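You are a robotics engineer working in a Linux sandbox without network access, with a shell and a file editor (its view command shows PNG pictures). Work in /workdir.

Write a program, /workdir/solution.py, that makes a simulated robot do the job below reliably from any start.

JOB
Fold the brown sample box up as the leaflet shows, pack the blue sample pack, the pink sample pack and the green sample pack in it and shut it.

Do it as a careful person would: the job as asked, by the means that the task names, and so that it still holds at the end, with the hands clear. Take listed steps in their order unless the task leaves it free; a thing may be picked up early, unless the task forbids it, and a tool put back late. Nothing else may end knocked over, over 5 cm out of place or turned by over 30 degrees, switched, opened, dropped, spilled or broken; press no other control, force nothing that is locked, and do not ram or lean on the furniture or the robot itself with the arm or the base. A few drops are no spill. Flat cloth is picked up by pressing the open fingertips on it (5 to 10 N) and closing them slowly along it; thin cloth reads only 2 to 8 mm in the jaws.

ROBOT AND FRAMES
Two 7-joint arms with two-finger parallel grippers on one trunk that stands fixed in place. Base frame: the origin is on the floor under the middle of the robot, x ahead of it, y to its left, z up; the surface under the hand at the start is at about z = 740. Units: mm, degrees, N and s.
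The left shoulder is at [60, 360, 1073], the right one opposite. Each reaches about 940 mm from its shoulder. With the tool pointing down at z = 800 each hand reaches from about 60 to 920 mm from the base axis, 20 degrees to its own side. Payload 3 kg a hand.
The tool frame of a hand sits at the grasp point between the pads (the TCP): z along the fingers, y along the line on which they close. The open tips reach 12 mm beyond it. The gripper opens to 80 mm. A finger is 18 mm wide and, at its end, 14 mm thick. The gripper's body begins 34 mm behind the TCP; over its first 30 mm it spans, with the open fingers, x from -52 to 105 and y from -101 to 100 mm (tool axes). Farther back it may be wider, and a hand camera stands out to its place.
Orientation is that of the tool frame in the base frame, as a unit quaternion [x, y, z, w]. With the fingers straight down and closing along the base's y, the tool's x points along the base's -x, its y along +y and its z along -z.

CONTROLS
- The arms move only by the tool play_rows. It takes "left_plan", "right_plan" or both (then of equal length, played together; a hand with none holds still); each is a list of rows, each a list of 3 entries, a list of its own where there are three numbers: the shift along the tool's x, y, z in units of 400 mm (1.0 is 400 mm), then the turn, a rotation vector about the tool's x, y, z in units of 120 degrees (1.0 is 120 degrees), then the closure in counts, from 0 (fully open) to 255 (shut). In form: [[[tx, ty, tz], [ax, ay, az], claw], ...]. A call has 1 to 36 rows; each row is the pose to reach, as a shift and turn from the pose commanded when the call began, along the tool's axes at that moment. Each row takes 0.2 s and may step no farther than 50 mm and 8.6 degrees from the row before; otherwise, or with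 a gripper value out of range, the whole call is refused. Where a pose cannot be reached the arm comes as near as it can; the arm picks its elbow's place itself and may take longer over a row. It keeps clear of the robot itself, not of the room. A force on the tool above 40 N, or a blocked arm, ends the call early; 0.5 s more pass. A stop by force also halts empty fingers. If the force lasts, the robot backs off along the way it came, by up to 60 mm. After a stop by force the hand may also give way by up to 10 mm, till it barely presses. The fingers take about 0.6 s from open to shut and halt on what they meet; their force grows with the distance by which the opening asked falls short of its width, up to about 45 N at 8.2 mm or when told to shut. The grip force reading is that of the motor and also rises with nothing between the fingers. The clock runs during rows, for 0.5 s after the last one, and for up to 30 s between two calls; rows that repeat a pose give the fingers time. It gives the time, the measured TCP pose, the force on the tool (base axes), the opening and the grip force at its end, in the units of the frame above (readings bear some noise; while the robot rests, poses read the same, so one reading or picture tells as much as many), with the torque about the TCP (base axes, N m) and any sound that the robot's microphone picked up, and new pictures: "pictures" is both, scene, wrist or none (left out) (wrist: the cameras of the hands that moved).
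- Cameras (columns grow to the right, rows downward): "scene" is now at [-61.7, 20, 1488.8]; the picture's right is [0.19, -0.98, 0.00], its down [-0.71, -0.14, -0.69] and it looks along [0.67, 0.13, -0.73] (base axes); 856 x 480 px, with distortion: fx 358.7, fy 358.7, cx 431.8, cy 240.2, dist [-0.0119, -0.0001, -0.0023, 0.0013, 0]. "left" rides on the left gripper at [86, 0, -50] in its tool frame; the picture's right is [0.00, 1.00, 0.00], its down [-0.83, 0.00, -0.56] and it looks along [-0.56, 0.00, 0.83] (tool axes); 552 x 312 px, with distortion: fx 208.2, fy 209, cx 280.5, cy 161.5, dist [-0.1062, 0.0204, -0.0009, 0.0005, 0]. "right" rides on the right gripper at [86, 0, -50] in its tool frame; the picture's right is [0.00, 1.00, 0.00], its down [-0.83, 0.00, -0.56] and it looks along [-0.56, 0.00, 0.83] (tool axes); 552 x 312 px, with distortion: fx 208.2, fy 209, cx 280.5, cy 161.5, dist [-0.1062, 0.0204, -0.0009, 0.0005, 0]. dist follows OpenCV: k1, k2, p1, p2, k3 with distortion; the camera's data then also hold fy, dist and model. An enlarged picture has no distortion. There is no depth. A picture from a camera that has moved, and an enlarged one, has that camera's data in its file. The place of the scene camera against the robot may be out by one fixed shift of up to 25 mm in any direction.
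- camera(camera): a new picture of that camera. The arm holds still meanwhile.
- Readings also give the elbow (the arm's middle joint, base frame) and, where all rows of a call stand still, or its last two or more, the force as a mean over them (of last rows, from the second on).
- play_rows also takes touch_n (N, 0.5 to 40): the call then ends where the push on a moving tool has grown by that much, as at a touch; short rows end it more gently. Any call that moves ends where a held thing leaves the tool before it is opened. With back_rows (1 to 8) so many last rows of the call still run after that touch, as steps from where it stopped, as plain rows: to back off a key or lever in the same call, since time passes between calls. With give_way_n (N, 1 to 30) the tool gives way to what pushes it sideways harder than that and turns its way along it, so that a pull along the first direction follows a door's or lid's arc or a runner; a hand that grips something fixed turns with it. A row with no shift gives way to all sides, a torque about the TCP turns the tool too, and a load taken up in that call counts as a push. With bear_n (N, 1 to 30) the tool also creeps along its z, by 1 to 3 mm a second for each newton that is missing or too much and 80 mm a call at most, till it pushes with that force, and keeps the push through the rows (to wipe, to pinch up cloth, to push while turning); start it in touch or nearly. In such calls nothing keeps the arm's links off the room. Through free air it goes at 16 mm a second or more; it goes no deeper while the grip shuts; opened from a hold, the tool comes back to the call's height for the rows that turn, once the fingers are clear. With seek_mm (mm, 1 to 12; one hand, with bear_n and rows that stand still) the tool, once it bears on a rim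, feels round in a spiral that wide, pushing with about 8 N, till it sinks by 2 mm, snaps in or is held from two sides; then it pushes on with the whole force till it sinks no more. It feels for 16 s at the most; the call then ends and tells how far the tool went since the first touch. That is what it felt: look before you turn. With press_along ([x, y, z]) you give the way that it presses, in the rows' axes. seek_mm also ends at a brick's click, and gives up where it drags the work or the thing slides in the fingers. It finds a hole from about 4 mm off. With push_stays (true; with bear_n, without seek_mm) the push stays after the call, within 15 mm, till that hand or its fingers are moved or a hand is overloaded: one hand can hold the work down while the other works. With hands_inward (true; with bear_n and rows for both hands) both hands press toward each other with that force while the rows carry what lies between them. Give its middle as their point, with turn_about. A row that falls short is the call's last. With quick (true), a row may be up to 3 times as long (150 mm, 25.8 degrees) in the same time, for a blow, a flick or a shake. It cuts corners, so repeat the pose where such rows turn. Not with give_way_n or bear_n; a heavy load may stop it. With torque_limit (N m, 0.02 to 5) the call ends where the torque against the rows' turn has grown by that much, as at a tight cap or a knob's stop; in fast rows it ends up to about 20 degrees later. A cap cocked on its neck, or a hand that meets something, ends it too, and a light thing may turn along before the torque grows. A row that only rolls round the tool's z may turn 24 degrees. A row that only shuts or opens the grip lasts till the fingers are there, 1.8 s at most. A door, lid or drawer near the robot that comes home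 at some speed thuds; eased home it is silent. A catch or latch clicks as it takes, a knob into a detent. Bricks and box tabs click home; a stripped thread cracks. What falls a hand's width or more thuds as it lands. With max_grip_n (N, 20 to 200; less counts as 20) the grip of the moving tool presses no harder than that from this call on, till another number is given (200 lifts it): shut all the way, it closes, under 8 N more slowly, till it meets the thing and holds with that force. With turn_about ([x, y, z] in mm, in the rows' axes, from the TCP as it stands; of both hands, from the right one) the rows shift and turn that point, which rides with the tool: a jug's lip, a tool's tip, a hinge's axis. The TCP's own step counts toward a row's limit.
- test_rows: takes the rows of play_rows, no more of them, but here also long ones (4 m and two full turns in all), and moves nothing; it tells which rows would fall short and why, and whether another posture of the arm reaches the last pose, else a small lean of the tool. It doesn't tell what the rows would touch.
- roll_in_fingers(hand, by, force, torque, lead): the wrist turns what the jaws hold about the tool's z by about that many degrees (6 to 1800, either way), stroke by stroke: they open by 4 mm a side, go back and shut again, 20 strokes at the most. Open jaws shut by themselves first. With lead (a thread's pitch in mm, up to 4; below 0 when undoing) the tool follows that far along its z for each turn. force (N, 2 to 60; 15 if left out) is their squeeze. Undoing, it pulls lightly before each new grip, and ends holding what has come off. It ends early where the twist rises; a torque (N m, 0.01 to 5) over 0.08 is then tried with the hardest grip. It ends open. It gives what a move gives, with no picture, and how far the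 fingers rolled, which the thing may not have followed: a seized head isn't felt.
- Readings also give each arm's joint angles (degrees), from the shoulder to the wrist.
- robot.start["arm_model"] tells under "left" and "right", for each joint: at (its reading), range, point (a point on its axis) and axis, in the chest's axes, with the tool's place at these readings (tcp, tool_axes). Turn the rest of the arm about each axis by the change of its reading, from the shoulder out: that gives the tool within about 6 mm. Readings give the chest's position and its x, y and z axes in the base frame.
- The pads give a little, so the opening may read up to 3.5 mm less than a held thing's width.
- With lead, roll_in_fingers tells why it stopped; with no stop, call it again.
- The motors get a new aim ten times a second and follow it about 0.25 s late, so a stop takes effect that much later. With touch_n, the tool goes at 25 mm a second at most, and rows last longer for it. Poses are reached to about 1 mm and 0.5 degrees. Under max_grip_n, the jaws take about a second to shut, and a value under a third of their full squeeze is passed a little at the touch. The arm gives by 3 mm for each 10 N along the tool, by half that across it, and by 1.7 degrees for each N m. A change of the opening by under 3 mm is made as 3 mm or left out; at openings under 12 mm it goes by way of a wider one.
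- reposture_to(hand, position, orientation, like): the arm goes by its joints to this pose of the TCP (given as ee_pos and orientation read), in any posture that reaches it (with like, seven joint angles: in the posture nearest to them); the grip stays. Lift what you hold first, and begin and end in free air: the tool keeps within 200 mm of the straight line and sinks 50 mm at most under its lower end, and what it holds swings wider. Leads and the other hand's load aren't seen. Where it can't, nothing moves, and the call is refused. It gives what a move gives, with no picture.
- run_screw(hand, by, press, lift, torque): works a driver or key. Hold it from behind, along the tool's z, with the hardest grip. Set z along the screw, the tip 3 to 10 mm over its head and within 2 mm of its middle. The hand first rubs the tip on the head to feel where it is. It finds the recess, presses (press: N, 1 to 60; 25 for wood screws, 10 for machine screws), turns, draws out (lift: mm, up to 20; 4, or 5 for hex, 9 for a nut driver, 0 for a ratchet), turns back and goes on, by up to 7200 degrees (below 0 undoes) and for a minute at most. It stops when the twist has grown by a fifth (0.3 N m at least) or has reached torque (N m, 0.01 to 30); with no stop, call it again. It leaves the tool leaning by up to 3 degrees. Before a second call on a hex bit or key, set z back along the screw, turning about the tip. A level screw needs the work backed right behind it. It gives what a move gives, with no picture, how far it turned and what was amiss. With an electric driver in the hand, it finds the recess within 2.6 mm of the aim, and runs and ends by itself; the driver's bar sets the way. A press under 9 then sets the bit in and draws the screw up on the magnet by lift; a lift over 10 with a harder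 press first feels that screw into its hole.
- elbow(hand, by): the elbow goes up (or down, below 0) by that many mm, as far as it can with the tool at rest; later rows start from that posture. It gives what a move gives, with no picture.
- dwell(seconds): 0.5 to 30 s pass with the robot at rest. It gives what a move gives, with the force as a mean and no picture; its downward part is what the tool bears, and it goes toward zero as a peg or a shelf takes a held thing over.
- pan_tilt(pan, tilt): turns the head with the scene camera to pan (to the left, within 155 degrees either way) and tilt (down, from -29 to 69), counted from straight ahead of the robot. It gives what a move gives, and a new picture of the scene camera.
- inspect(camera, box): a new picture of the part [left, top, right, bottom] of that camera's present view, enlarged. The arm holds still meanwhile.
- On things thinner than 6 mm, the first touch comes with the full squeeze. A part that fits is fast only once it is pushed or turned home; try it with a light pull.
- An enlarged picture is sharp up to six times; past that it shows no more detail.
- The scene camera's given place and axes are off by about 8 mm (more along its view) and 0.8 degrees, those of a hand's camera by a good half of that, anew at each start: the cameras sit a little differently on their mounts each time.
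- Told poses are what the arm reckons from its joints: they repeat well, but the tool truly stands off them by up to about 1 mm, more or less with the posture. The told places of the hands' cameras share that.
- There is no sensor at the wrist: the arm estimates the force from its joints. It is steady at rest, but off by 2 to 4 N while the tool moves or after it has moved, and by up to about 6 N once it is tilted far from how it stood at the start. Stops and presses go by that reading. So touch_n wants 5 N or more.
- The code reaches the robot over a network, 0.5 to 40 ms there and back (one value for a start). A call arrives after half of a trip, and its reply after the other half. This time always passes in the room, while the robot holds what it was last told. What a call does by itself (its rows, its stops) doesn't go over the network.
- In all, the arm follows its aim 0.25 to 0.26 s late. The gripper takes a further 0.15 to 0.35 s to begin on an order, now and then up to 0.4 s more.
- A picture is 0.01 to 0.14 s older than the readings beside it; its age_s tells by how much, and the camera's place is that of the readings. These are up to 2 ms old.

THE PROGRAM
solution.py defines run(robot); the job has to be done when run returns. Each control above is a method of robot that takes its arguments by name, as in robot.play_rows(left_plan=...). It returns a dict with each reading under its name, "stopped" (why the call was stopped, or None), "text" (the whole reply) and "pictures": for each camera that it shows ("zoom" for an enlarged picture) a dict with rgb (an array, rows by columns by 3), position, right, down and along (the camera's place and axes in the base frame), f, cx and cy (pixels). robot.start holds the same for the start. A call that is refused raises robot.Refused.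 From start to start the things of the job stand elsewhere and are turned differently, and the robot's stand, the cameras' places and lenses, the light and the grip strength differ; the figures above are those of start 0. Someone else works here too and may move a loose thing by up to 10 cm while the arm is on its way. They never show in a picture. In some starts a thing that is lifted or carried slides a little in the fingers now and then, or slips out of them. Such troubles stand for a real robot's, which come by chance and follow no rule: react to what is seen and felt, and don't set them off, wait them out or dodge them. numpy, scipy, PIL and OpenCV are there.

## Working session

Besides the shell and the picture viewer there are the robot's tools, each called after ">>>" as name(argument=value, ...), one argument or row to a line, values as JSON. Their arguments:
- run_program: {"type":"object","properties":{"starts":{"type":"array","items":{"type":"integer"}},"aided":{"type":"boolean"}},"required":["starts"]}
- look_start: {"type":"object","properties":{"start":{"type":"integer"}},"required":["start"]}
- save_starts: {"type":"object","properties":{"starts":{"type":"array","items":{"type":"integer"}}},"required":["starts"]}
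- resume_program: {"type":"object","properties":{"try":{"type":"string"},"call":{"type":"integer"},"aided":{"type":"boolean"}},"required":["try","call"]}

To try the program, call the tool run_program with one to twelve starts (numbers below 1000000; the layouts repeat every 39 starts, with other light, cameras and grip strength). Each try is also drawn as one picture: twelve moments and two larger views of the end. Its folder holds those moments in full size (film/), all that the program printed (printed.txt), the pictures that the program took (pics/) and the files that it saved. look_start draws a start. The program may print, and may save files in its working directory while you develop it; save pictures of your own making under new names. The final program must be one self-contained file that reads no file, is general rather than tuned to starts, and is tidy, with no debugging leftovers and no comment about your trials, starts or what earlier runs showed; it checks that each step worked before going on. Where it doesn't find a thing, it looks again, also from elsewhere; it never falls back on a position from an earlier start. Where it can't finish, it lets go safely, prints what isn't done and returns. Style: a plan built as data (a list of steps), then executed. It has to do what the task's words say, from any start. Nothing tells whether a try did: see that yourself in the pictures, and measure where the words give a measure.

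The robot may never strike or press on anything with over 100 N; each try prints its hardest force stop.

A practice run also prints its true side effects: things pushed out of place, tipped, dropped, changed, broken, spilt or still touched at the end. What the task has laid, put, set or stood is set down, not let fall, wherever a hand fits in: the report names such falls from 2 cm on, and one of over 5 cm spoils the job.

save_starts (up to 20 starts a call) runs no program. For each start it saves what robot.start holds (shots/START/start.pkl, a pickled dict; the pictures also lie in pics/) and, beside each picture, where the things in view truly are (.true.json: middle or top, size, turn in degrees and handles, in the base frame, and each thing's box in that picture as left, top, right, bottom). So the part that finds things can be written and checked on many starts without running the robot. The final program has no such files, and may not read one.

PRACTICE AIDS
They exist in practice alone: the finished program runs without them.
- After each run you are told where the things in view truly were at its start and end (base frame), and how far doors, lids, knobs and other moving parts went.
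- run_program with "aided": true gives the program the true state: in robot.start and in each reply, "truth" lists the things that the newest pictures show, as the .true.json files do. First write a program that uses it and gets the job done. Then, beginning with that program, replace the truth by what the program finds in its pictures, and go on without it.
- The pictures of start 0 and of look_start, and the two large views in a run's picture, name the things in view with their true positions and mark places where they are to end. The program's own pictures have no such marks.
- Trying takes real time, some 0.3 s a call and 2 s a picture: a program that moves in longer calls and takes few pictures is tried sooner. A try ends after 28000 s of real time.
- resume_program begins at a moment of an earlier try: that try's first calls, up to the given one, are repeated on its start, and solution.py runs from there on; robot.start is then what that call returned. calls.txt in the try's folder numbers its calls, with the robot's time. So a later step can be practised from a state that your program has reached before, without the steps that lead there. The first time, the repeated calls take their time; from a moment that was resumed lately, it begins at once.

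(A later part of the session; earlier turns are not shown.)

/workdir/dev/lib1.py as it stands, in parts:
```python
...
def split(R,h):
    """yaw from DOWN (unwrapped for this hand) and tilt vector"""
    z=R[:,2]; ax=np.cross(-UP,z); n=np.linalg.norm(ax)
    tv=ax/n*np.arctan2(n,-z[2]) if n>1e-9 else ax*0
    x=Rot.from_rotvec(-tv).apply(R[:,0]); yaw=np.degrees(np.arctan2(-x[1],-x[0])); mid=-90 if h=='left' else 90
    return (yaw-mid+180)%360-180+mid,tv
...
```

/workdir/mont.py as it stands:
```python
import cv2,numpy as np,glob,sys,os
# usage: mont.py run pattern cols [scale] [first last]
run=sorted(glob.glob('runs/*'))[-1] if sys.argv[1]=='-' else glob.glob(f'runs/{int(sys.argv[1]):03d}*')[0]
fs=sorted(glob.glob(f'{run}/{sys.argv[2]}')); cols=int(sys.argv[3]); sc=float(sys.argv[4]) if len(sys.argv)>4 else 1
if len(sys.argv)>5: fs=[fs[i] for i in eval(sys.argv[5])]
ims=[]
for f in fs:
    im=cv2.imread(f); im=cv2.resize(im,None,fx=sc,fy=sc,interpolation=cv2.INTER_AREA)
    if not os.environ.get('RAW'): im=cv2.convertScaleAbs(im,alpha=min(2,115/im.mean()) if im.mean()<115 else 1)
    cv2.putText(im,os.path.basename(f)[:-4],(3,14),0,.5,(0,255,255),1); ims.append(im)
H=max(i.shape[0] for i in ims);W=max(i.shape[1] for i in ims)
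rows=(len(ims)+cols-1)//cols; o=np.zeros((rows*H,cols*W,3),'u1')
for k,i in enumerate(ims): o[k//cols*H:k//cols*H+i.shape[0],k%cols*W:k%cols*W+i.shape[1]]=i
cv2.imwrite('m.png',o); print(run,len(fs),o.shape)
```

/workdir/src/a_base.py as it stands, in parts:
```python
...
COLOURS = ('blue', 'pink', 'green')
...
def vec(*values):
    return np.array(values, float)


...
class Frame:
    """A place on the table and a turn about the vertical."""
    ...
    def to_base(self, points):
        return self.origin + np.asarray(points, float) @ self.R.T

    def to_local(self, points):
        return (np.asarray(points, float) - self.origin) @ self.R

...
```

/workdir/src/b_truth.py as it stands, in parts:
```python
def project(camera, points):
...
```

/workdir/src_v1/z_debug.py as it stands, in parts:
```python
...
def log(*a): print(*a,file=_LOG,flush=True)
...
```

>>> run_program(
  starts=[0,8,20,24],
  aided=true,
)

```text
start 0: the program ran to its end; ended at 631 s after 358 calls; force stops 0; side effects: none; picture: runs/069_start0/film.png
truly, at the start (base frame, mm): brown sample box middle [584.0, -14.0, 741.0], turned 164.0 degrees; blue sample pack middle [631.0, 333.0, 749.0], turned -32.0 degrees; brown sample box inside top [584.0, -16.0, 743.0], turned 164.0 degrees; pink sample pack middle [495.0, 218.0, 749.0], turned 74.0 degrees; green sample pack middle [853.0, 239.0, 749.0], turned -73.0 degrees; brown sample box back wall middle [555.0, -116.0, 741.0], turned to -0.0 degrees (shut 90.0, open 0.0); brown sample box left back ear middle [666.0, -147.0, 741.0], turned to 0.0 degrees (shut 90.0, open 0.0); brown sample box lid middle [527.0, -212.0, 741.0], turned to -0.0 degrees (shut 90.0, open 0.0); brown sample box left lid wing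 middle [627.0, -245.0, 741.0], turned to 0.0 degrees (shut 90.0, open 0.0); brown sample box left side middle [695.0, -46.0, 741.0], turned to 0.0 degrees (shut 90.0, open 0.0); brown sample box right back ear middle [444.0, -83.0, 741.0], turned to 0.0 degrees (shut 90.0, open 0.0); brown sample box right lid wing middle [425.0, -186.0, 741.0], turned to 0.0 degrees (shut 90.0, open 0.0); brown sample box lid flap middle [500.0, -305.0, 741.0], turned to 0.0 degrees (shut 90.0, open 0.0); brown sample box right side middle [473.0, 18.0, 741.0], turned to -0.0 degrees (shut 90.0, open 0.0); brown sample box right front ear middle [503.0, 121.0, 741.0], turned to -0.0 degrees (shut 90.0, open 0.0); brown sample box inner wall middle [628.0, 140.0, 741.0], turned to 0.0 degrees (shut 90.0, open 0.0)
truly, at the end (base frame, mm): brown sample box middle [576.0, -38.0, 741.0], turned 178.0 degrees; blue sample pack middle [623.0, -45.0, 752.0], turned -93.0 degrees; brown sample box inside top [576.0, -40.0, 743.0], turned 178.0 degrees; pink sample pack middle [583.0, -43.0, 752.0], turned 87.0 degrees; green sample pack middle [535.0, -41.0, 752.0], turned -92.0 degrees; brown sample box right back ear middle [509.0, -114.0, 766.0], turned to 89.6 degrees (shut 90.0, open 0.0); brown sample box back wall middle [573.0, -121.0, 766.0], turned to 87.7 degrees (shut 90.0, open 0.0); brown sample box left back ear middle [638.0, -119.0, 766.0], turned to 89.4 degrees (shut 90.0, open 0.0)
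truly, parts that move: brown sample box back wall turns from 90 (shut) to 0 (open) degrees: -0 at the start, -1.1 to 90.5 on the way, 87.7 at the end; brown sample box left back ear turns from 90 (shut) to 0 (open) degrees: 0 at the start, -4.6 to 162.3 on the way, 89.4 at the end; brown sample box lid turns from 90 (shut) to 0 (open) degrees: -0 at the start, -0.7 to 94.8 on the way, 94.8 at the end; brown sample box left lid wing turns from 90 (shut) to 0 (open) degrees: 0 at the start, 0 to 151.1 on the way, 87.8 at the end; brown sample box left side turns from 90 (shut) to 0 (open) degrees: 0 at the start, 0 to 136.7 on the way, 89.6 at the end; brown sample box right back ear turns from 90 (shut) to 0 (open) degrees: 0 at the start, -2.3 to 167.7 on the way, 89.6 at the end; brown sample box right lid wing turns from 90 (shut) to 0 (open) degrees: 0 at the start, 0 to 152.1 on the way, 87.8 at the end; brown sample box lid flap turns from 90 (shut) to 0 (open) degrees: 0 at the start, 0 to 103.7 on the way, 84.9 at the end

start 8: the program ran to its end; ended at 812 s after 472 calls; force stops 2, the hardest at 40 N; side effects: none; picture: runs/069_start8/film.png
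truly, at the start (base frame, mm): brown sample box middle [636.0, -311.0, 741.0], turned -173.0 degrees; blue sample pack middle [631.0, -17.0, 749.0], turned -118.0 degrees; brown sample box inside top [636.0, -312.0, 743.0], turned -173.0 degrees; pink sample pack middle [511.0, 15.0, 749.0], turned -89.0 degrees; green sample pack middle [779.0, 63.0, 749.0], turned 17.0 degrees; brown sample box right back ear middle [534.0, -429.0, 741.0], turned to 0.0 degrees (shut 90.0, open 0.0); brown sample box right side middle [521.0, -325.0, 741.0], turned to 0.0 degrees (shut 90.0, open 0.0); brown sample box back wall middle [649.0, -416.0, 741.0], turned to -0.0 degrees (shut 90.0, open 0.0); brown sample box right lid wing middle [557.0, -531.0, 741.0], turned to 0.0 degrees (shut 90.0, open 0.0); brown sample box lid middle [661.0, -515.0, 741.0], turned to 0.0 degrees (shut 90.0, open 0.0); brown sample box right front ear middle [508.0, -218.0, 741.0], turned to -0.0 degrees (shut 90.0, open 0.0); brown sample box left back ear middle [764.0, -401.0, 741.0], turned to 0.0 degrees (shut 90.0, open 0.0); brown sample box front wall middle [623.0, -206.0, 741.0], turned to -0.0 degrees (shut 90.0, open 0.0); brown sample box lid flap middle [673.0, -611.0, 741.0], turned to 0.0 degrees (shut 90.0, open 0.0); brown sample box left lid wing middle [766.0, -505.0, 741.0], turned to 0.0 degrees (shut 90.0, open 0.0); brown sample box left side middle [751.0, -296.0, 741.0], turned to 0.0 degrees (shut 90.0, open 0.0)
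truly, at the end (base frame, mm): brown sample box middle [569.0, -36.0, 741.0], turned 180.0 degrees; blue sample pack middle [617.0, -41.0, 752.0], turned -90.0 degrees; pink sample pack middle [577.0, -42.0, 752.0], turned -90.0 degrees; green sample pack middle [528.0, -41.0, 752.0], turned 90.0 degrees; brown sample box back wall middle [569.0, -119.0, 766.0], turned to 87.5 degrees (shut 90.0, open 0.0)
truly, parts that move: brown sample box right back ear turns from 90 (shut) to 0 (open) degrees: 0 at the start, -1.5 to 167.6 on the way, 89.7 at the end; brown sample box right side turns from 90 (shut) to 0 (open) degrees: 0 at the start, 0 to 135 on the way, 89.6 at the end; brown sample box back wall turns from 90 (shut) to 0 (open) degrees: -0 at the start, -0.4 to 90.5 on the way, 87.5 at the end; brown sample box right lid wing turns from 90 (shut) to 0 (open) degrees: 0 at the start, 0 to 151.9 on the way, 87.8 at the end; brown sample box lid turns from 90 (shut) to 0 (open) degrees: 0 at the start, -0.7 to 94.9 on the way, 94.9 at the end; brown sample box right front ear turns from 90 (shut) to 0 (open) degrees: -0 at the start, -1.5 to 137.1 on the way, 89.6 at the end; brown sample box left back ear turns from 90 (shut) to 0 (open) degrees: 0 at the start, -4.2 to 164.4 on the way, 89.6 at the end; brown sample box front wall turns from 90 (shut) to 0 (open) degrees: -0 at the start, -0.2 to 90.7 on the way, 89.4 at the end
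fold the near side up: stopped in row 2 (left hand): the force on the tool passed its limit at 40 N (the readings are from after the stop); the commanded pose is now the measured one
fold the flap up: stopped in row 4 (right hand): the force on the tool passed its limit at 40 N (the readings are from after the stop); the commanded pose is now the measured one
pack the blue pack: the blue pack is not in the fingers

start 20: the program ran to its end; ended at 560 s after 304 calls; force stops 0; side effects: none; picture: runs/069_start20/film.png
truly, at the start (base frame, mm): brown sample box middle [722.0, -265.0, 741.0], turned 15.0 degrees; blue sample pack middle [628.0, 158.0, 749.0], turned -91.0 degrees; brown sample box inside top [721.0, -263.0, 743.0], turned 15.0 degrees; pink sample pack middle [749.0, 128.0, 749.0], turned -83.0 degrees; green sample pack middle [847.0, 184.0, 749.0], turned 140.0 degrees; brown sample box left back ear middle [583.0, -193.0, 741.0], turned to 0.0 degrees (shut 90.0, open 0.0); brown sample box left side middle [610.0, -295.0, 741.0], turned to 0.0 degrees (shut 90.0, open 0.0); brown sample box left lid wing middle [565.0, -90.0, 741.0], turned to 0.0 degrees (shut 90.0, open 0.0); brown sample box left front ear middle [639.0, -399.0, 741.0], turned to -0.0 degrees (shut 90.0, open 0.0); brown sample box back wall middle [694.0, -163.0, 741.0], turned to -0.0 degrees (shut 90.0, open 0.0); brown sample box lid middle [668.0, -66.0, 741.0], turned to 0.0 degrees (shut 90.0, open 0.0); brown sample box front wall middle [750.0, -367.0, 741.0], turned to -0.0 degrees (shut 90.0, open 0.0); brown sample box wall top middle [757.0, -393.0, 741.0], turned to -0.0 degrees (shut 90.0, open 0.0); brown sample box lid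 flap middle [643.0, 27.0, 741.0], turned to 0.0 degrees (shut 90.0, open 0.0); brown sample box inner wall middle [764.0, -419.0, 741.0], turned to 0.0 degrees (shut 90.0, open 0.0); brown sample box right back ear middle [806.0, -133.0, 741.0], turned to 0.0 degrees (shut 90.0, open 0.0)
truly, at the end (base frame, mm): brown sample box middle [643.0, -41.0, 742.0], turned 179.0 degrees; blue sample pack middle [627.0, 238.0, 749.0], turned -90.0 degrees; brown sample box inside top [643.0, -43.0, 743.0], turned 179.0 degrees; pink sample pack middle [747.0, 214.0, 749.0], turned -90.0 degrees; green sample pack middle [847.0, 184.0, 749.0], turned 140.0 degrees; brown sample box lid flap middle [638.0, -344.0, 742.0], turned to 0.3 degrees (shut 90.0, open 0.0); brown sample box right lid wing middle [534.0, -249.0, 742.0], turned to 0.6 degrees (shut 90.0, open 0.0); brown sample box lid middle [639.0, -248.0, 741.0], turned to 0.0 degrees (shut 90.0, open 0.0); brown sample box left lid wing middle [745.0, -253.0, 742.0], turned to 0.2 degrees (shut 90.0, open 0.0); brown sample box right back ear middle [577.0, -119.0, 766.0], turned to 87.9 degrees (shut 90.0, open 0.0); brown sample box back wall middle [641.0, -147.0, 742.0], turned to -0.0 degrees (shut 90.0, open 0.0)
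truly, parts that move: brown sample box left back ear turns from 90 (shut) to 0 (open) degrees: 0 at the start, -1.2 to 164.3 on the way, 87.3 at the end; brown sample box left side turns from 90 (shut) to 0 (open) degrees: 0 at the start, 0 to 134.7 on the way, 89.1 at the end; brown sample box left lid wing turns from 90 (shut) to 0 (open) degrees: 0 at the start, 0 to 0.2 on the way, 0.2 at the end; brown sample box left front ear turns from 90 (shut) to 0 (open) degrees: -0 at the start, -1 to 137.4 on the way, 89.6 at the end; brown sample box back wall turns from 90 (shut) to 0 (open) degrees: -0 at the start, -1.4 to 0.2 on the way, -0 at the end; brown sample box lid turns from 90 (shut) to 0 (open) degrees: 0 at the start, -0.6 to 1 on the way, 0 at the end; brown sample box front wall turns from 90 (shut) to 0 (open) degrees: -0 at the start, -0.7 to 90.9 on the way, 89.4 at the end; brown sample box wall top turns from 90 (shut) to 0 (open) degrees: -0 at the start, -0.3 to 88 on the way, 87.7 at the end
Not done: fold the near wing up; fold the far wing up; fold the flap up; set the tray well on the table; raise the back wall; pack the blue pack; pack the pink pack; make room for the green pack; pack the green pack; leave room for the wings; shut the lid

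start 24: the program ran to its end; ended at 633 s after 364 calls; force stops 0; side effects: none; picture: runs/069_start24/film.png
truly, at the start (base frame, mm): brown sample box middle [545.0, -80.0, 741.0], turned -167.0 degrees; blue sample pack middle [500.0, 193.0, 749.0], turned 56.0 degrees; brown sample box inside top [546.0, -81.0, 743.0], turned -167.0 degrees; pink sample pack middle [588.0, 221.0, 749.0], turned -90.0 degrees; green sample pack middle [683.0, 252.0, 749.0], turned -89.0 degrees; brown sample box back wall middle [570.0, -182.0, 741.0], turned to -0.0 degrees (shut 90.0, open 0.0); brown sample box right side middle [433.0, -106.0, 741.0], turned to 0.0 degrees (shut 90.0, open 0.0); brown sample box front wall middle [521.0, 23.0, 741.0], turned to -0.0 degrees (shut 90.0, open 0.0); brown sample box left side middle [658.0, -53.0, 741.0], turned to 0.0 degrees (shut 90.0, open 0.0); brown sample box right back ear middle [457.0, -209.0, 741.0], turned to 0.0 degrees (shut 90.0, open 0.0); brown sample box wall top middle [515.0, 50.0, 741.0], turned to -0.0 degrees (shut 90.0, open 0.0); brown sample box left back ear middle [682.0, -155.0, 741.0], turned to 0.0 degrees (shut 90.0, open 0.0); brown sample box right front ear middle [408.0, -2.0, 741.0], turned to -0.0 degrees (shut 90.0, open 0.0); brown sample box inner wall middle [509.0, 76.0, 741.0], turned to 0.0 degrees (shut 90.0, open 0.0); brown sample box left front ear middle [633.0, 52.0, 741.0], turned to -0.0 degrees (shut 90.0, open 0.0); brown sample box lid middle [593.0, -280.0, 741.0], turned to 0.0 degrees (shut 90.0, open 0.0)
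truly, at the end (base frame, mm): brown sample box middle [571.0, -37.0, 741.0], turned 178.0 degrees; blue sample pack middle [620.0, -44.0, 752.0], turned 86.0 degrees; brown sample box inside top [571.0, -39.0, 743.0], turned 178.0 degrees; pink sample pack middle [579.0, -42.0, 752.0], turned -94.0 degrees; green sample pack middle [529.0, -40.0, 752.0], turned -93.0 degrees; brown sample box back wall middle [568.0, -120.0, 766.0], turned to 88.2 degrees (shut 90.0, open 0.0); brown sample box left back ear middle [632.0, -118.0, 766.0], turned to 90.0 degrees (shut 90.0, open 0.0)
truly, parts that move: brown sample box back wall turns from 90 (shut) to 0 (open) degrees: -0 at the start, -0.2 to 90.5 on the way, 88.2 at the end; brown sample box right side turns from 90 (shut) to 0 (open) degrees: 0 at the start, 0 to 134.9 on the way, 89.6 at the end; brown sample box front wall turns from 90 (shut) to 0 (open) degrees: -0 at the start, -0.3 to 90.8 on the way, 89.4 at the end; brown sample box left side turns from 90 (shut) to 0 (open) degrees: 0 at the start, 0 to 136.6 on the way, 89.6 at the end; brown sample box right back ear turns from 90 (shut) to 0 (open) degrees: 0 at the start, -1.2 to 166.3 on the way, 89.5 at the end; brown sample box wall top turns from 90 (shut) to 0 (open) degrees: -0 at the start, -0.4 to 88 on the way, 83.9 at the end; brown sample box left back ear turns from 90 (shut) to 0 (open) degrees: 0 at the start, -4.3 to 164.9 on the way, 90 at the end; brown sample box right front ear turns from 90 (shut) to 0 (open) degrees: -0 at the start, -1.4 to 136.5 on the way, 89.6 at the end
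```

```bash
cd /workdir; for d in runs/069*; do echo == $d; grep -v '^      ' $d/log.txt | sed 's/NS89 FS89 NFE90 FFE90//' | cut -c1-200 | awk '/^    (ok|FAILED)/{printf "%s\n",$0;next}{printf "%s |",$0}' ; done
```

```text
== runs/069_start0
edge 464 left 532 station 570 -40 box(584,-14,164)   b(50,-347,9,-16) p(150,-198,9,-90) g(-189,-317,9,-57) |22 t39 clear the packs off the work place  |    ok box(584,-14,164)   b(50,-347,9,-16) p(145,-233,9,-74) g(-189,-317,9,-57) 
    ok box(584,-14,164)   
41 t60 fold the near side up  |    ok box(585,-15,164) NS78  
57 t93 lay the blank square  |    ok box(571,-40,180) NS78  
68 t108 fold the far side up  |    ok box(570,-41,179) NS78 FS79  
84 t142 fold the front ears in  |    ok box(570,-40,180) NS77 FS79 NFE80 FFE79  
108 t189 fold the back ears in  |    ok box(571,-41,180) NS76 FS78 NFE80 FFE79 NBE80 FBE80  
131 t235 lift the front wall  |    ok box(571,-41,180) NS76 FS78 NFE80 FFE79 NBE80 FBE80 FW20  
144 t256 roll the inner wall over  |   ! 158 heard: click, click |    ok box(570,-40,180)  NBE80 FBE79 FW89 WT88 IW92  
    ok box(570,-40,180)  NBE80 FBE79 FW89 WT88 IW92  
168 t302 press the back ears in  |    ok box(571,-41,180)  NBE89 FBE87 FW89 WT88 IW92  
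183 t330 fold the near wing up  |    ok box(576,-40,179)  NBE89 FBE87 FW89 WT88 IW92 NW88  
201 t370 fold the far wing up  |    ok box(578,-42,178)  NBE89 FBE87 FW89 WT88 IW92 NW88 FW87  
217 t406 fold the flap up  |    ok box(579,-42,178)  NBE89 FBE87 FW89 WT87 IW92 NW88 FW87 F54  
    ok box(579,-42,178)  NBE89 FBE87 FW89 WT87 IW92 NW88 FW87 F54  
233 t436 raise the back wall  |    ok box(579,-43,178)  NBE89 FBE87 FW89 WT85 IW94 NW88 FW87 F54 BW38  
251 t470 pack the blue pack  |    ok box(579,-43,178)  NBE89 FBE87 FW89 WT85 IW94 NW88 FW87 F54 BW38  b(-35,4,12,-90) p(80,-290,9,-88) g(-264,-291,9,-71) 
269 t494 pack the pink pack  |    ok box(579,-43,178)  NBE89 FBE87 FW89 WT85 IW94 NW88 FW87 F54 BW38  b(-35,4,12,-90) p(27,4,12,-90) g(-264,-291,9,-71) 
293 t521 make room for the green pack  |    ok box(577,-43,178)  NBE89 FBE87 FW89 WT85 IW94 NW88 FW87 F54 BW37  b(-60,4,12,-90) p(-19,3,12,-90) g(-266,-291,9,-71) 
302 t536 pack the green pack  |    ok box(575,-42,178)  NBE89 FBE87 FW89 WT85 IW94 NW88 FW87 F54 BW37  b(-61,5,12,-90) p(-20,4,12,-90) g(41,5,12,-90) 
329 t578 leave room for the wings  |    ok box(575,-42,178)  NBE89 FBE87 FW89 WT85 IW94 NW88 FW87 F54 BW37  
339 t595 shut the lid  |    ok box(576,-38,178) NS90 FS90 NFE90 FFE90 NBE90 FBE89 FW89 WT85 IW94 NW88 FW88 F85 BW88 L95  b(-47,5,12,89) p(-7,5,12,89) g(41,4,12,-90) 
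end 358 |== runs/069_start20
edge 552 left 362 station 632 -40 box(722,-265,15)   b(19,433,9,74) p(128,373,9,82) g(237,401,9,-55) |20 t34 clear the packs off the work place  |    ok box(722,-265,15)   b(38,510,9,75) p(148,456,9,75) g(237,401,9,-55) 
55 t75 bring the blank within reach  |65 t93 bring the blank within reach #2 <- box(722,-206,16)  |    ok box(721,-148,16)   
75 t111 fold the far side up  |    ok box(724,-147,16) FS77  
94 t148 lay the blank square  |    ok box(632,-40,180) FS76  
115 t186 fold the near side up  |    ok box(634,-40,180) NS78 FS76  
132 t220 fold the front ears in  |    ok box(633,-39,181) NS78 FS77 NFE80 FFE79  
156 t266 fold the back ears in  |    ok box(633,-40,180) NS78 FS78 NFE80 FFE79 NBE80 FBE79  
181 t314 lift the front wall  |    ok box(634,-40,180) NS78 FS78 NFE80 FFE79 NBE80 FBE79 FW22  
194 t335 roll the inner wall over  |   ! 208 heard: click, click |    ok box(634,-40,180)  NBE80 FBE79 FW89 WT88 IW91  
    ok box(634,-40,180)  NBE80 FBE79 FW89 WT88 IW91  
218 t382 press the back ears in  |    ok box(634,-40,180)  NBE88 FBE87 FW89 WT88 IW91  
233 t410 fold the near wing up  |250 t447 fold the near wing up #2 <- box(636,-41,180)  NBE88 FBE87 FW89 WT88 IW91 |268 t485 fold the near wing up #3 <- box(639,-41,179)  NBE88 FBE87 FW89 WT88 IW91 |286 t523 fold the near wing up #4 <- box(641,-41,179)  NBE88 FBE87 FW89 WT88 IW91 |    FAILED box(643,-41,179)  NBE88 FBE87 FW89 WT88 IW92  
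end 304 |== runs/069_start24
edge 396 left 436 station 570 -40 box(545,-80,193)   b(-18,-276,9,43) p(-110,-284,9,77) g(-209,-292,9,78) |21 t37 clear the packs off the work place  |    ok box(545,-80,193)   b(-10,-312,9,77) p(-116,-300,9,77) g(-209,-292,9,78) 
    ok box(545,-80,193)   
57 t79 fold the near side up  |    ok box(547,-80,194) NS78  
73 t113 lay the blank square  |    ok box(569,-40,180) NS78  
84 t128 fold the far side up  |    ok box(569,-41,179) NS77 FS78  
100 t162 fold the front ears in  |    ok box(569,-40,179) NS78 FS79 NFE79 FFE80  
123 t207 fold the back ears in  |    ok box(569,-41,179) NS78 FS78 NFE79 FFE80 NBE80 FBE79  
146 t252 lift the front wall  |    ok box(569,-40,179) NS78 FS78 NFE79 FFE80 NBE80 FBE79 FW20 WT2  
160 t273 roll the inner wall over  |   ! 180 heard: click, click |    ok box(568,-40,179)  NBE79 FBE79 FW89 WT88 IW91  
    ok box(568,-40,179)  NBE79 FBE79 FW89 WT88 IW91  
190 t331 press the back ears in  |    ok box(568,-40,179)  NBE88 FBE87 FW89 WT88 IW91  
205 t358 fold the near wing up  |    ok box(572,-40,178)  NBE88 FBE87 FW89 WT88 IW91 NW88  
222 t397 fold the far wing up  |    ok box(572,-40,177) NS90 FS89 NFE90 FFE90 NBE88 FBE87 FW89 WT88 IW91 NW88 FW88  
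239 t434 fold the flap up  |    ok box(573,-41,177) NS90 FS89 NFE90 FFE90 NBE88 FBE87 FW89 WT88 IW91 NW88 FW88 F55  
    ok box(573,-41,177) NS90 FS89 NFE90 FFE90 NBE88 FBE87 FW89 WT88 IW91 NW88 FW88 F55  
255 t463 raise the back wall  |    ok box(573,-41,177) NS90 FS89 NFE90 FFE90 NBE88 FBE87 FW89 WT84 IW95 NW88 FW88 F55 BW37  
273 t496 pack the blue pack  |    ok box(573,-41,177) NS90 FS89 NFE90 FFE90 NBE88 FBE87 FW89 WT84 IW95 NW88 FW88 F55 BW37  b(-35,3,12,-90) p(-3,-280,9,-87) g(-95,-298,9,-86) 
291 t520 pack the pink pack  |    ok box(573,-41,177) NS90 FS89 NFE90 FFE90 NBE88 FBE87 FW89 WT84 IW95 NW88 FW88 F55 BW37  b(-35,3,12,-90) p(26,4,12,-90) g(-95,-298,9,-86) 
309 t543 make room for the green pack  |    ok box(572,-41,177)  NBE88 FBE87 FW89 WT84 IW95 NW88 FW88 F55 BW37  b(-59,4,12,-90) p(-18,3,12,-90) g(-96,-298,9,-86) 
318 t559 pack the green pack  |    ok box(570,-41,178)  NBE88 FBE87 FW89 WT84 IW95 NW88 FW88 F55 BW37  b(-60,5,12,89) p(-19,3,12,89) g(41,3,12,89) 
335 t582 leave room for the wings  |    ok box(570,-41,178)  NBE88 FBE87 FW89 WT84 IW95 NW88 FW88 F55 BW37  
345 t597 shut the lid  |    ok box(571,-37,178) NS90 FS90 NFE90 FFE90 NBE90 FBE90 FW89 WT84 IW95 NW88 FW88 F86 BW88 L94  b(-49,5,12,88) p(-8,5,12,88) g(42,4,12,89) 
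end 364 |== runs/069_start8
edge 386 left 348 station 570 -40 box(636,-311,187)   b(-31,-292,9,55) p(84,-339,9,84) g(-188,-354,9,10) |20 t33 clear the packs off the work place  |    ok box(636,-311,187)   b(-155,-486,9,83) p(141,-533,9,83) g(-85,-530,9,83) 
83 t114 bring the blank within reach  |    ok box(626,-246,187)   
93 t131 fold the near side up  |   ! 104 stopped in row 2 (left hand): the force on the tool passed its limit at 40 N (the readings are from after the stop); the |   TROUBLE stopped in row 2 (left hand): the force on the tool passed its limit at 40 N (the readings are from after the stop); the commanded pose is now the measured one |112 t159 fold the near side up #2 <- box(629,-243,188)  |131 t197 fold the near side up #3 <- box(632,-244,188) NS4 |    ok box(634,-244,188) NS78  
148 t234 lay the blank square  |    ok box(570,-41,180) NS77  
159 t251 fold the far side up  |    ok box(569,-43,179) NS77 FS78  
174 t284 fold the front ears in  |    ok box(569,-42,179) NS78 FS79 NFE79 FFE79  
198 t331 fold the back ears in  |    ok box(569,-43,179) NS77 FS79 NFE79 FFE79 NBE80 FBE80  
221 t377 lift the front wall  |    ok box(569,-43,179) NS77 FS78 NFE79 FFE79 NBE80 FBE80 FW21  
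234 t397 roll the inner wall over  |   ! 248 heard: click, click |    ok box(568,-43,179)  NBE80 FBE79 FW89 WT88 IW91  
    ok box(568,-43,179)  NBE80 FBE79 FW89 WT88 IW91  
259 t444 press the back ears in  |    ok box(569,-43,179)  NBE89 FBE88 FW89 WT88 IW91  
273 t473 fold the near wing up  |    ok box(574,-43,178)  NBE89 FBE87 FW89 WT88 IW91 NW88  
290 t513 fold the far wing up  |    ok box(576,-44,177)  NBE89 FBE87 FW89 WT88 IW92 NW88 FW88  
307 t550 fold the flap up  |   ! 311 stopped in row 4 (right hand): the force on the tool passed its limit at 40 N (the readings are from after the stop); th |   TROUBLE stopped in row 4 (right hand): the force on the tool passed its limit at 40 N (the readings are from after the stop); the commanded pose is now the measured one |320 t570 fold the flap up #2 <- box(578,-43,176)  NBE89 FBE87 FW89 WT88 IW92 NW88 FW88 |    ok box(578,-43,176)  NBE88 FBE87 FW89 WT88 IW92 NW88 FW88 F54  
337 t601 set the tray well on the table  |    ok box(569,-39,180)  NBE88 FBE87 FW89 WT88 IW92 NW88 FW88 F53  
348 t617 raise the back wall  |    ok box(569,-40,180)  NBE89 FBE88 FW89 WT85 IW94 NW88 FW88 F54 BW38  
366 t650 pack the blue pack  |   ! 373 stopped in row 7 (left hand): the held thing left the tool; the commanded pose is now the measured one |   TROUBLE the blue pack is not in the fingers |379 t672 pack the blue pack #2 <- box(569,-40,180)  NBE89 FBE88 FW89 WT85 IW94 NW88 FW88 F54 BW38 b(-137,-176,9,-86) p(138,-241,9,-90) g(-87,-265,9,-90) |    ok box(569,-40,180)  NBE89 FBE88 FW89 WT85 IW94 NW88 FW88 F54 BW38  b(-35,4,12,-90) p(138,-241,9,-90) g(-87,-265,9,-90) 
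397 t696 pack the pink pack  |    ok box(569,-40,180)  NBE89 FBE88 FW89 WT85 IW94 NW88 FW88 F54 BW38  b(-35,4,12,-90) p(26,5,12,-90) g(-87,-265,9,-90) 
415 t719 make room for the green pack  |    ok box(569,-40,180)  NBE89 FBE88 FW89 WT85 IW94 NW88 FW88 F54 BW38  b(-58,4,12,-90) p(-18,5,12,-90) g(-87,-265,9,-90) 
424 t736 pack the green pack  |    ok box(568,-40,180)  NBE89 FBE88 FW89 WT85 IW94 NW88 FW88 F54 BW38  b(-60,3,12,-90) p(-19,5,12,-90) g(41,4,12,-90) 
442 t760 leave room for the wings  |    ok box(568,-40,180)  NBE89 FBE88 FW89 WT85 IW94 NW88 FW88 F54 BW38  
452 t775 shut the lid  |    ok box(569,-36,180) NS90 FS90 NFE90 FFE90 NBE90 FBE90 FW89 WT85 IW94 NW88 FW88 F85 BW88 L95  b(-48,5,12,-90) p(-8,6,12,-90) g(41,5,12,-90) 
end 472 |
```

```bash
cd /workdir; cat > dev/col.py <<'E'
import pickle,cv2,json,glob,numpy as np,sys
exec(open('src/a_base.py').read()); exec(open('src/b_truth.py').read().split('NAMES=')[0])
np.set_printoptions(precision=2,suppress=True,linewidth=200)
def feat(rgb): 
    l=np.log(cv2.GaussianBlur(rgb.astype('f4'),(0,0),.8)+4); return np.dstack([l@vec(.75,-1,.25),l[...,0]-l[...,2],l.mean(2)]).astype('f4')
def samp(c,F,P):
    uv=project(c,np.array(P)).astype('f4'); return np.median(cv2.remap(F,uv[None,:,0],uv[None,:,1],1)[0],0)
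rows=[]
for d in sorted(glob.glob('shots/*'),key=lambda x:int(x.split('/')[1])):
    c=pickle.load(open(f'{d}/start.pkl','rb'))['pictures']['scene']; th={}
    for f in glob.glob(f'{d}/pics/*.true.json'):
        for t in json.load(open(f))['things']: th[t['name']]=t
    F=feat(c['rgb']); b=th['brown sample box']; B=Frame(*b['centre'][:2],b['yaw'])
    g=lambda xs,ys,z:[(x,y,z) for x in xs for y in ys]
    card=samp(c,F,B.to_base(g(np.linspace(-60,60,9),np.linspace(-120,250,20),2)))
    tab=samp(c,F,g(np.linspace(600,800,15),np.linspace(-300,250,30),740))
    Y,X=np.meshgrid(np.arange(-500,300,10.),np.arange(580,830,10.)); P=np.stack([X,Y,X*0+740],-1).reshape(-1,3); L=B.to_local(P); P=P[(abs(L[:,0])>170)|(L[:,1]<-210)|(L[:,1]>350)]
    tab=samp(c,F,P); fl=samp(c,F,g(np.linspace(150,220,5),np.linspace(-200,200,10),740))
    o=[tab,card-tab,fl-tab]
    for n,k in zip(COLOURS,([0,-1,0],[1,0,0],[-1,0,0])):
        t=th.get(n+' sample pack')
        if not t: o.append(vec(np.nan,np.nan,np.nan)); continue
        u=project(c,t['centre']).astype(int); w=F[u[1]-14:u[1]+14,u[0]-22:u[0]+22].reshape(-1,3)-tab
        s=w@vec(*k); o.append(np.median(w[s>np.percentile(s,88)],0))
    rows.append(o)
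A=np.array(rows)
for i,n in enumerate(['table','card','floor','blue','pink','green']): print(n,np.nanmin(A[:,i],0),np.nanmedian(A[:,i],0),np.nanmax(A[:,i],0))
E
python3 dev/col.py; python3 mont.py 69 'pics/*zoom.png' 2 0.9 '[0]' ; ls runs/069_start20/pics | grep png | head -20; python3 - <<'E'
import cv2,glob,numpy as np
ims=[]
for r in ('20','0'):
    fs=[f for f in sorted(glob.glob(f'/workdir/runs/069_start{r}/pics/*.png')) if ('left' in f or 'right' in f) and '000_' not in f][:5]
    z=sorted(glob.glob(f'/workdir/runs/069_start{r}/pics/*scene.png'))[3]
    ims+=[cv2.imread(f) for f in fs]+[cv2.resize(cv2.imread(z),(552,312),interpolation=cv2.INTER_AREA)]
cv2.imwrite('/workdir/m.png',np.vstack([np.hstack(ims[i:i+3]) for i in range(0,12,3)]))
E
```

```text
table [-0.12 -0.13  4.26] [-0.06  0.02  4.44] [-0.02  0.14  4.76]
card [ 0.1   0.47 -0.28] [0.12 0.5  0.01] [0.12 0.52 0.28]
floor [ 0.05  0.03 -2.85] [ 0.06  0.05 -0.27] [0.09 0.09 0.05]
blue [-0.13 -0.57 -0.19] [-0.11 -0.52  0.2 ] [-0.08 -0.43  0.54]
pink [0.28 0.18 0.06] [0.32 0.22 0.23] [0.34 0.26 0.47]
green [-0.28 -0.12 -0.2 ] [-0.24 -0.09 -0.02] [-0.18 -0.06  0.3 ]
runs/069_start8 1 (431, 1540, 3)
000_left.png
000_right.png
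000_scene.png
004_scene.png
005_scene.png
006_scene.png
007_zoom.png
009_right.png
012_right.png
014_right.png
018_left.png
021_left.png
023_scene.png
024_zoom.png
026_left.png
027_scene.png
033_left.png
034_scene.png
043_scene.png
045_left.png
```

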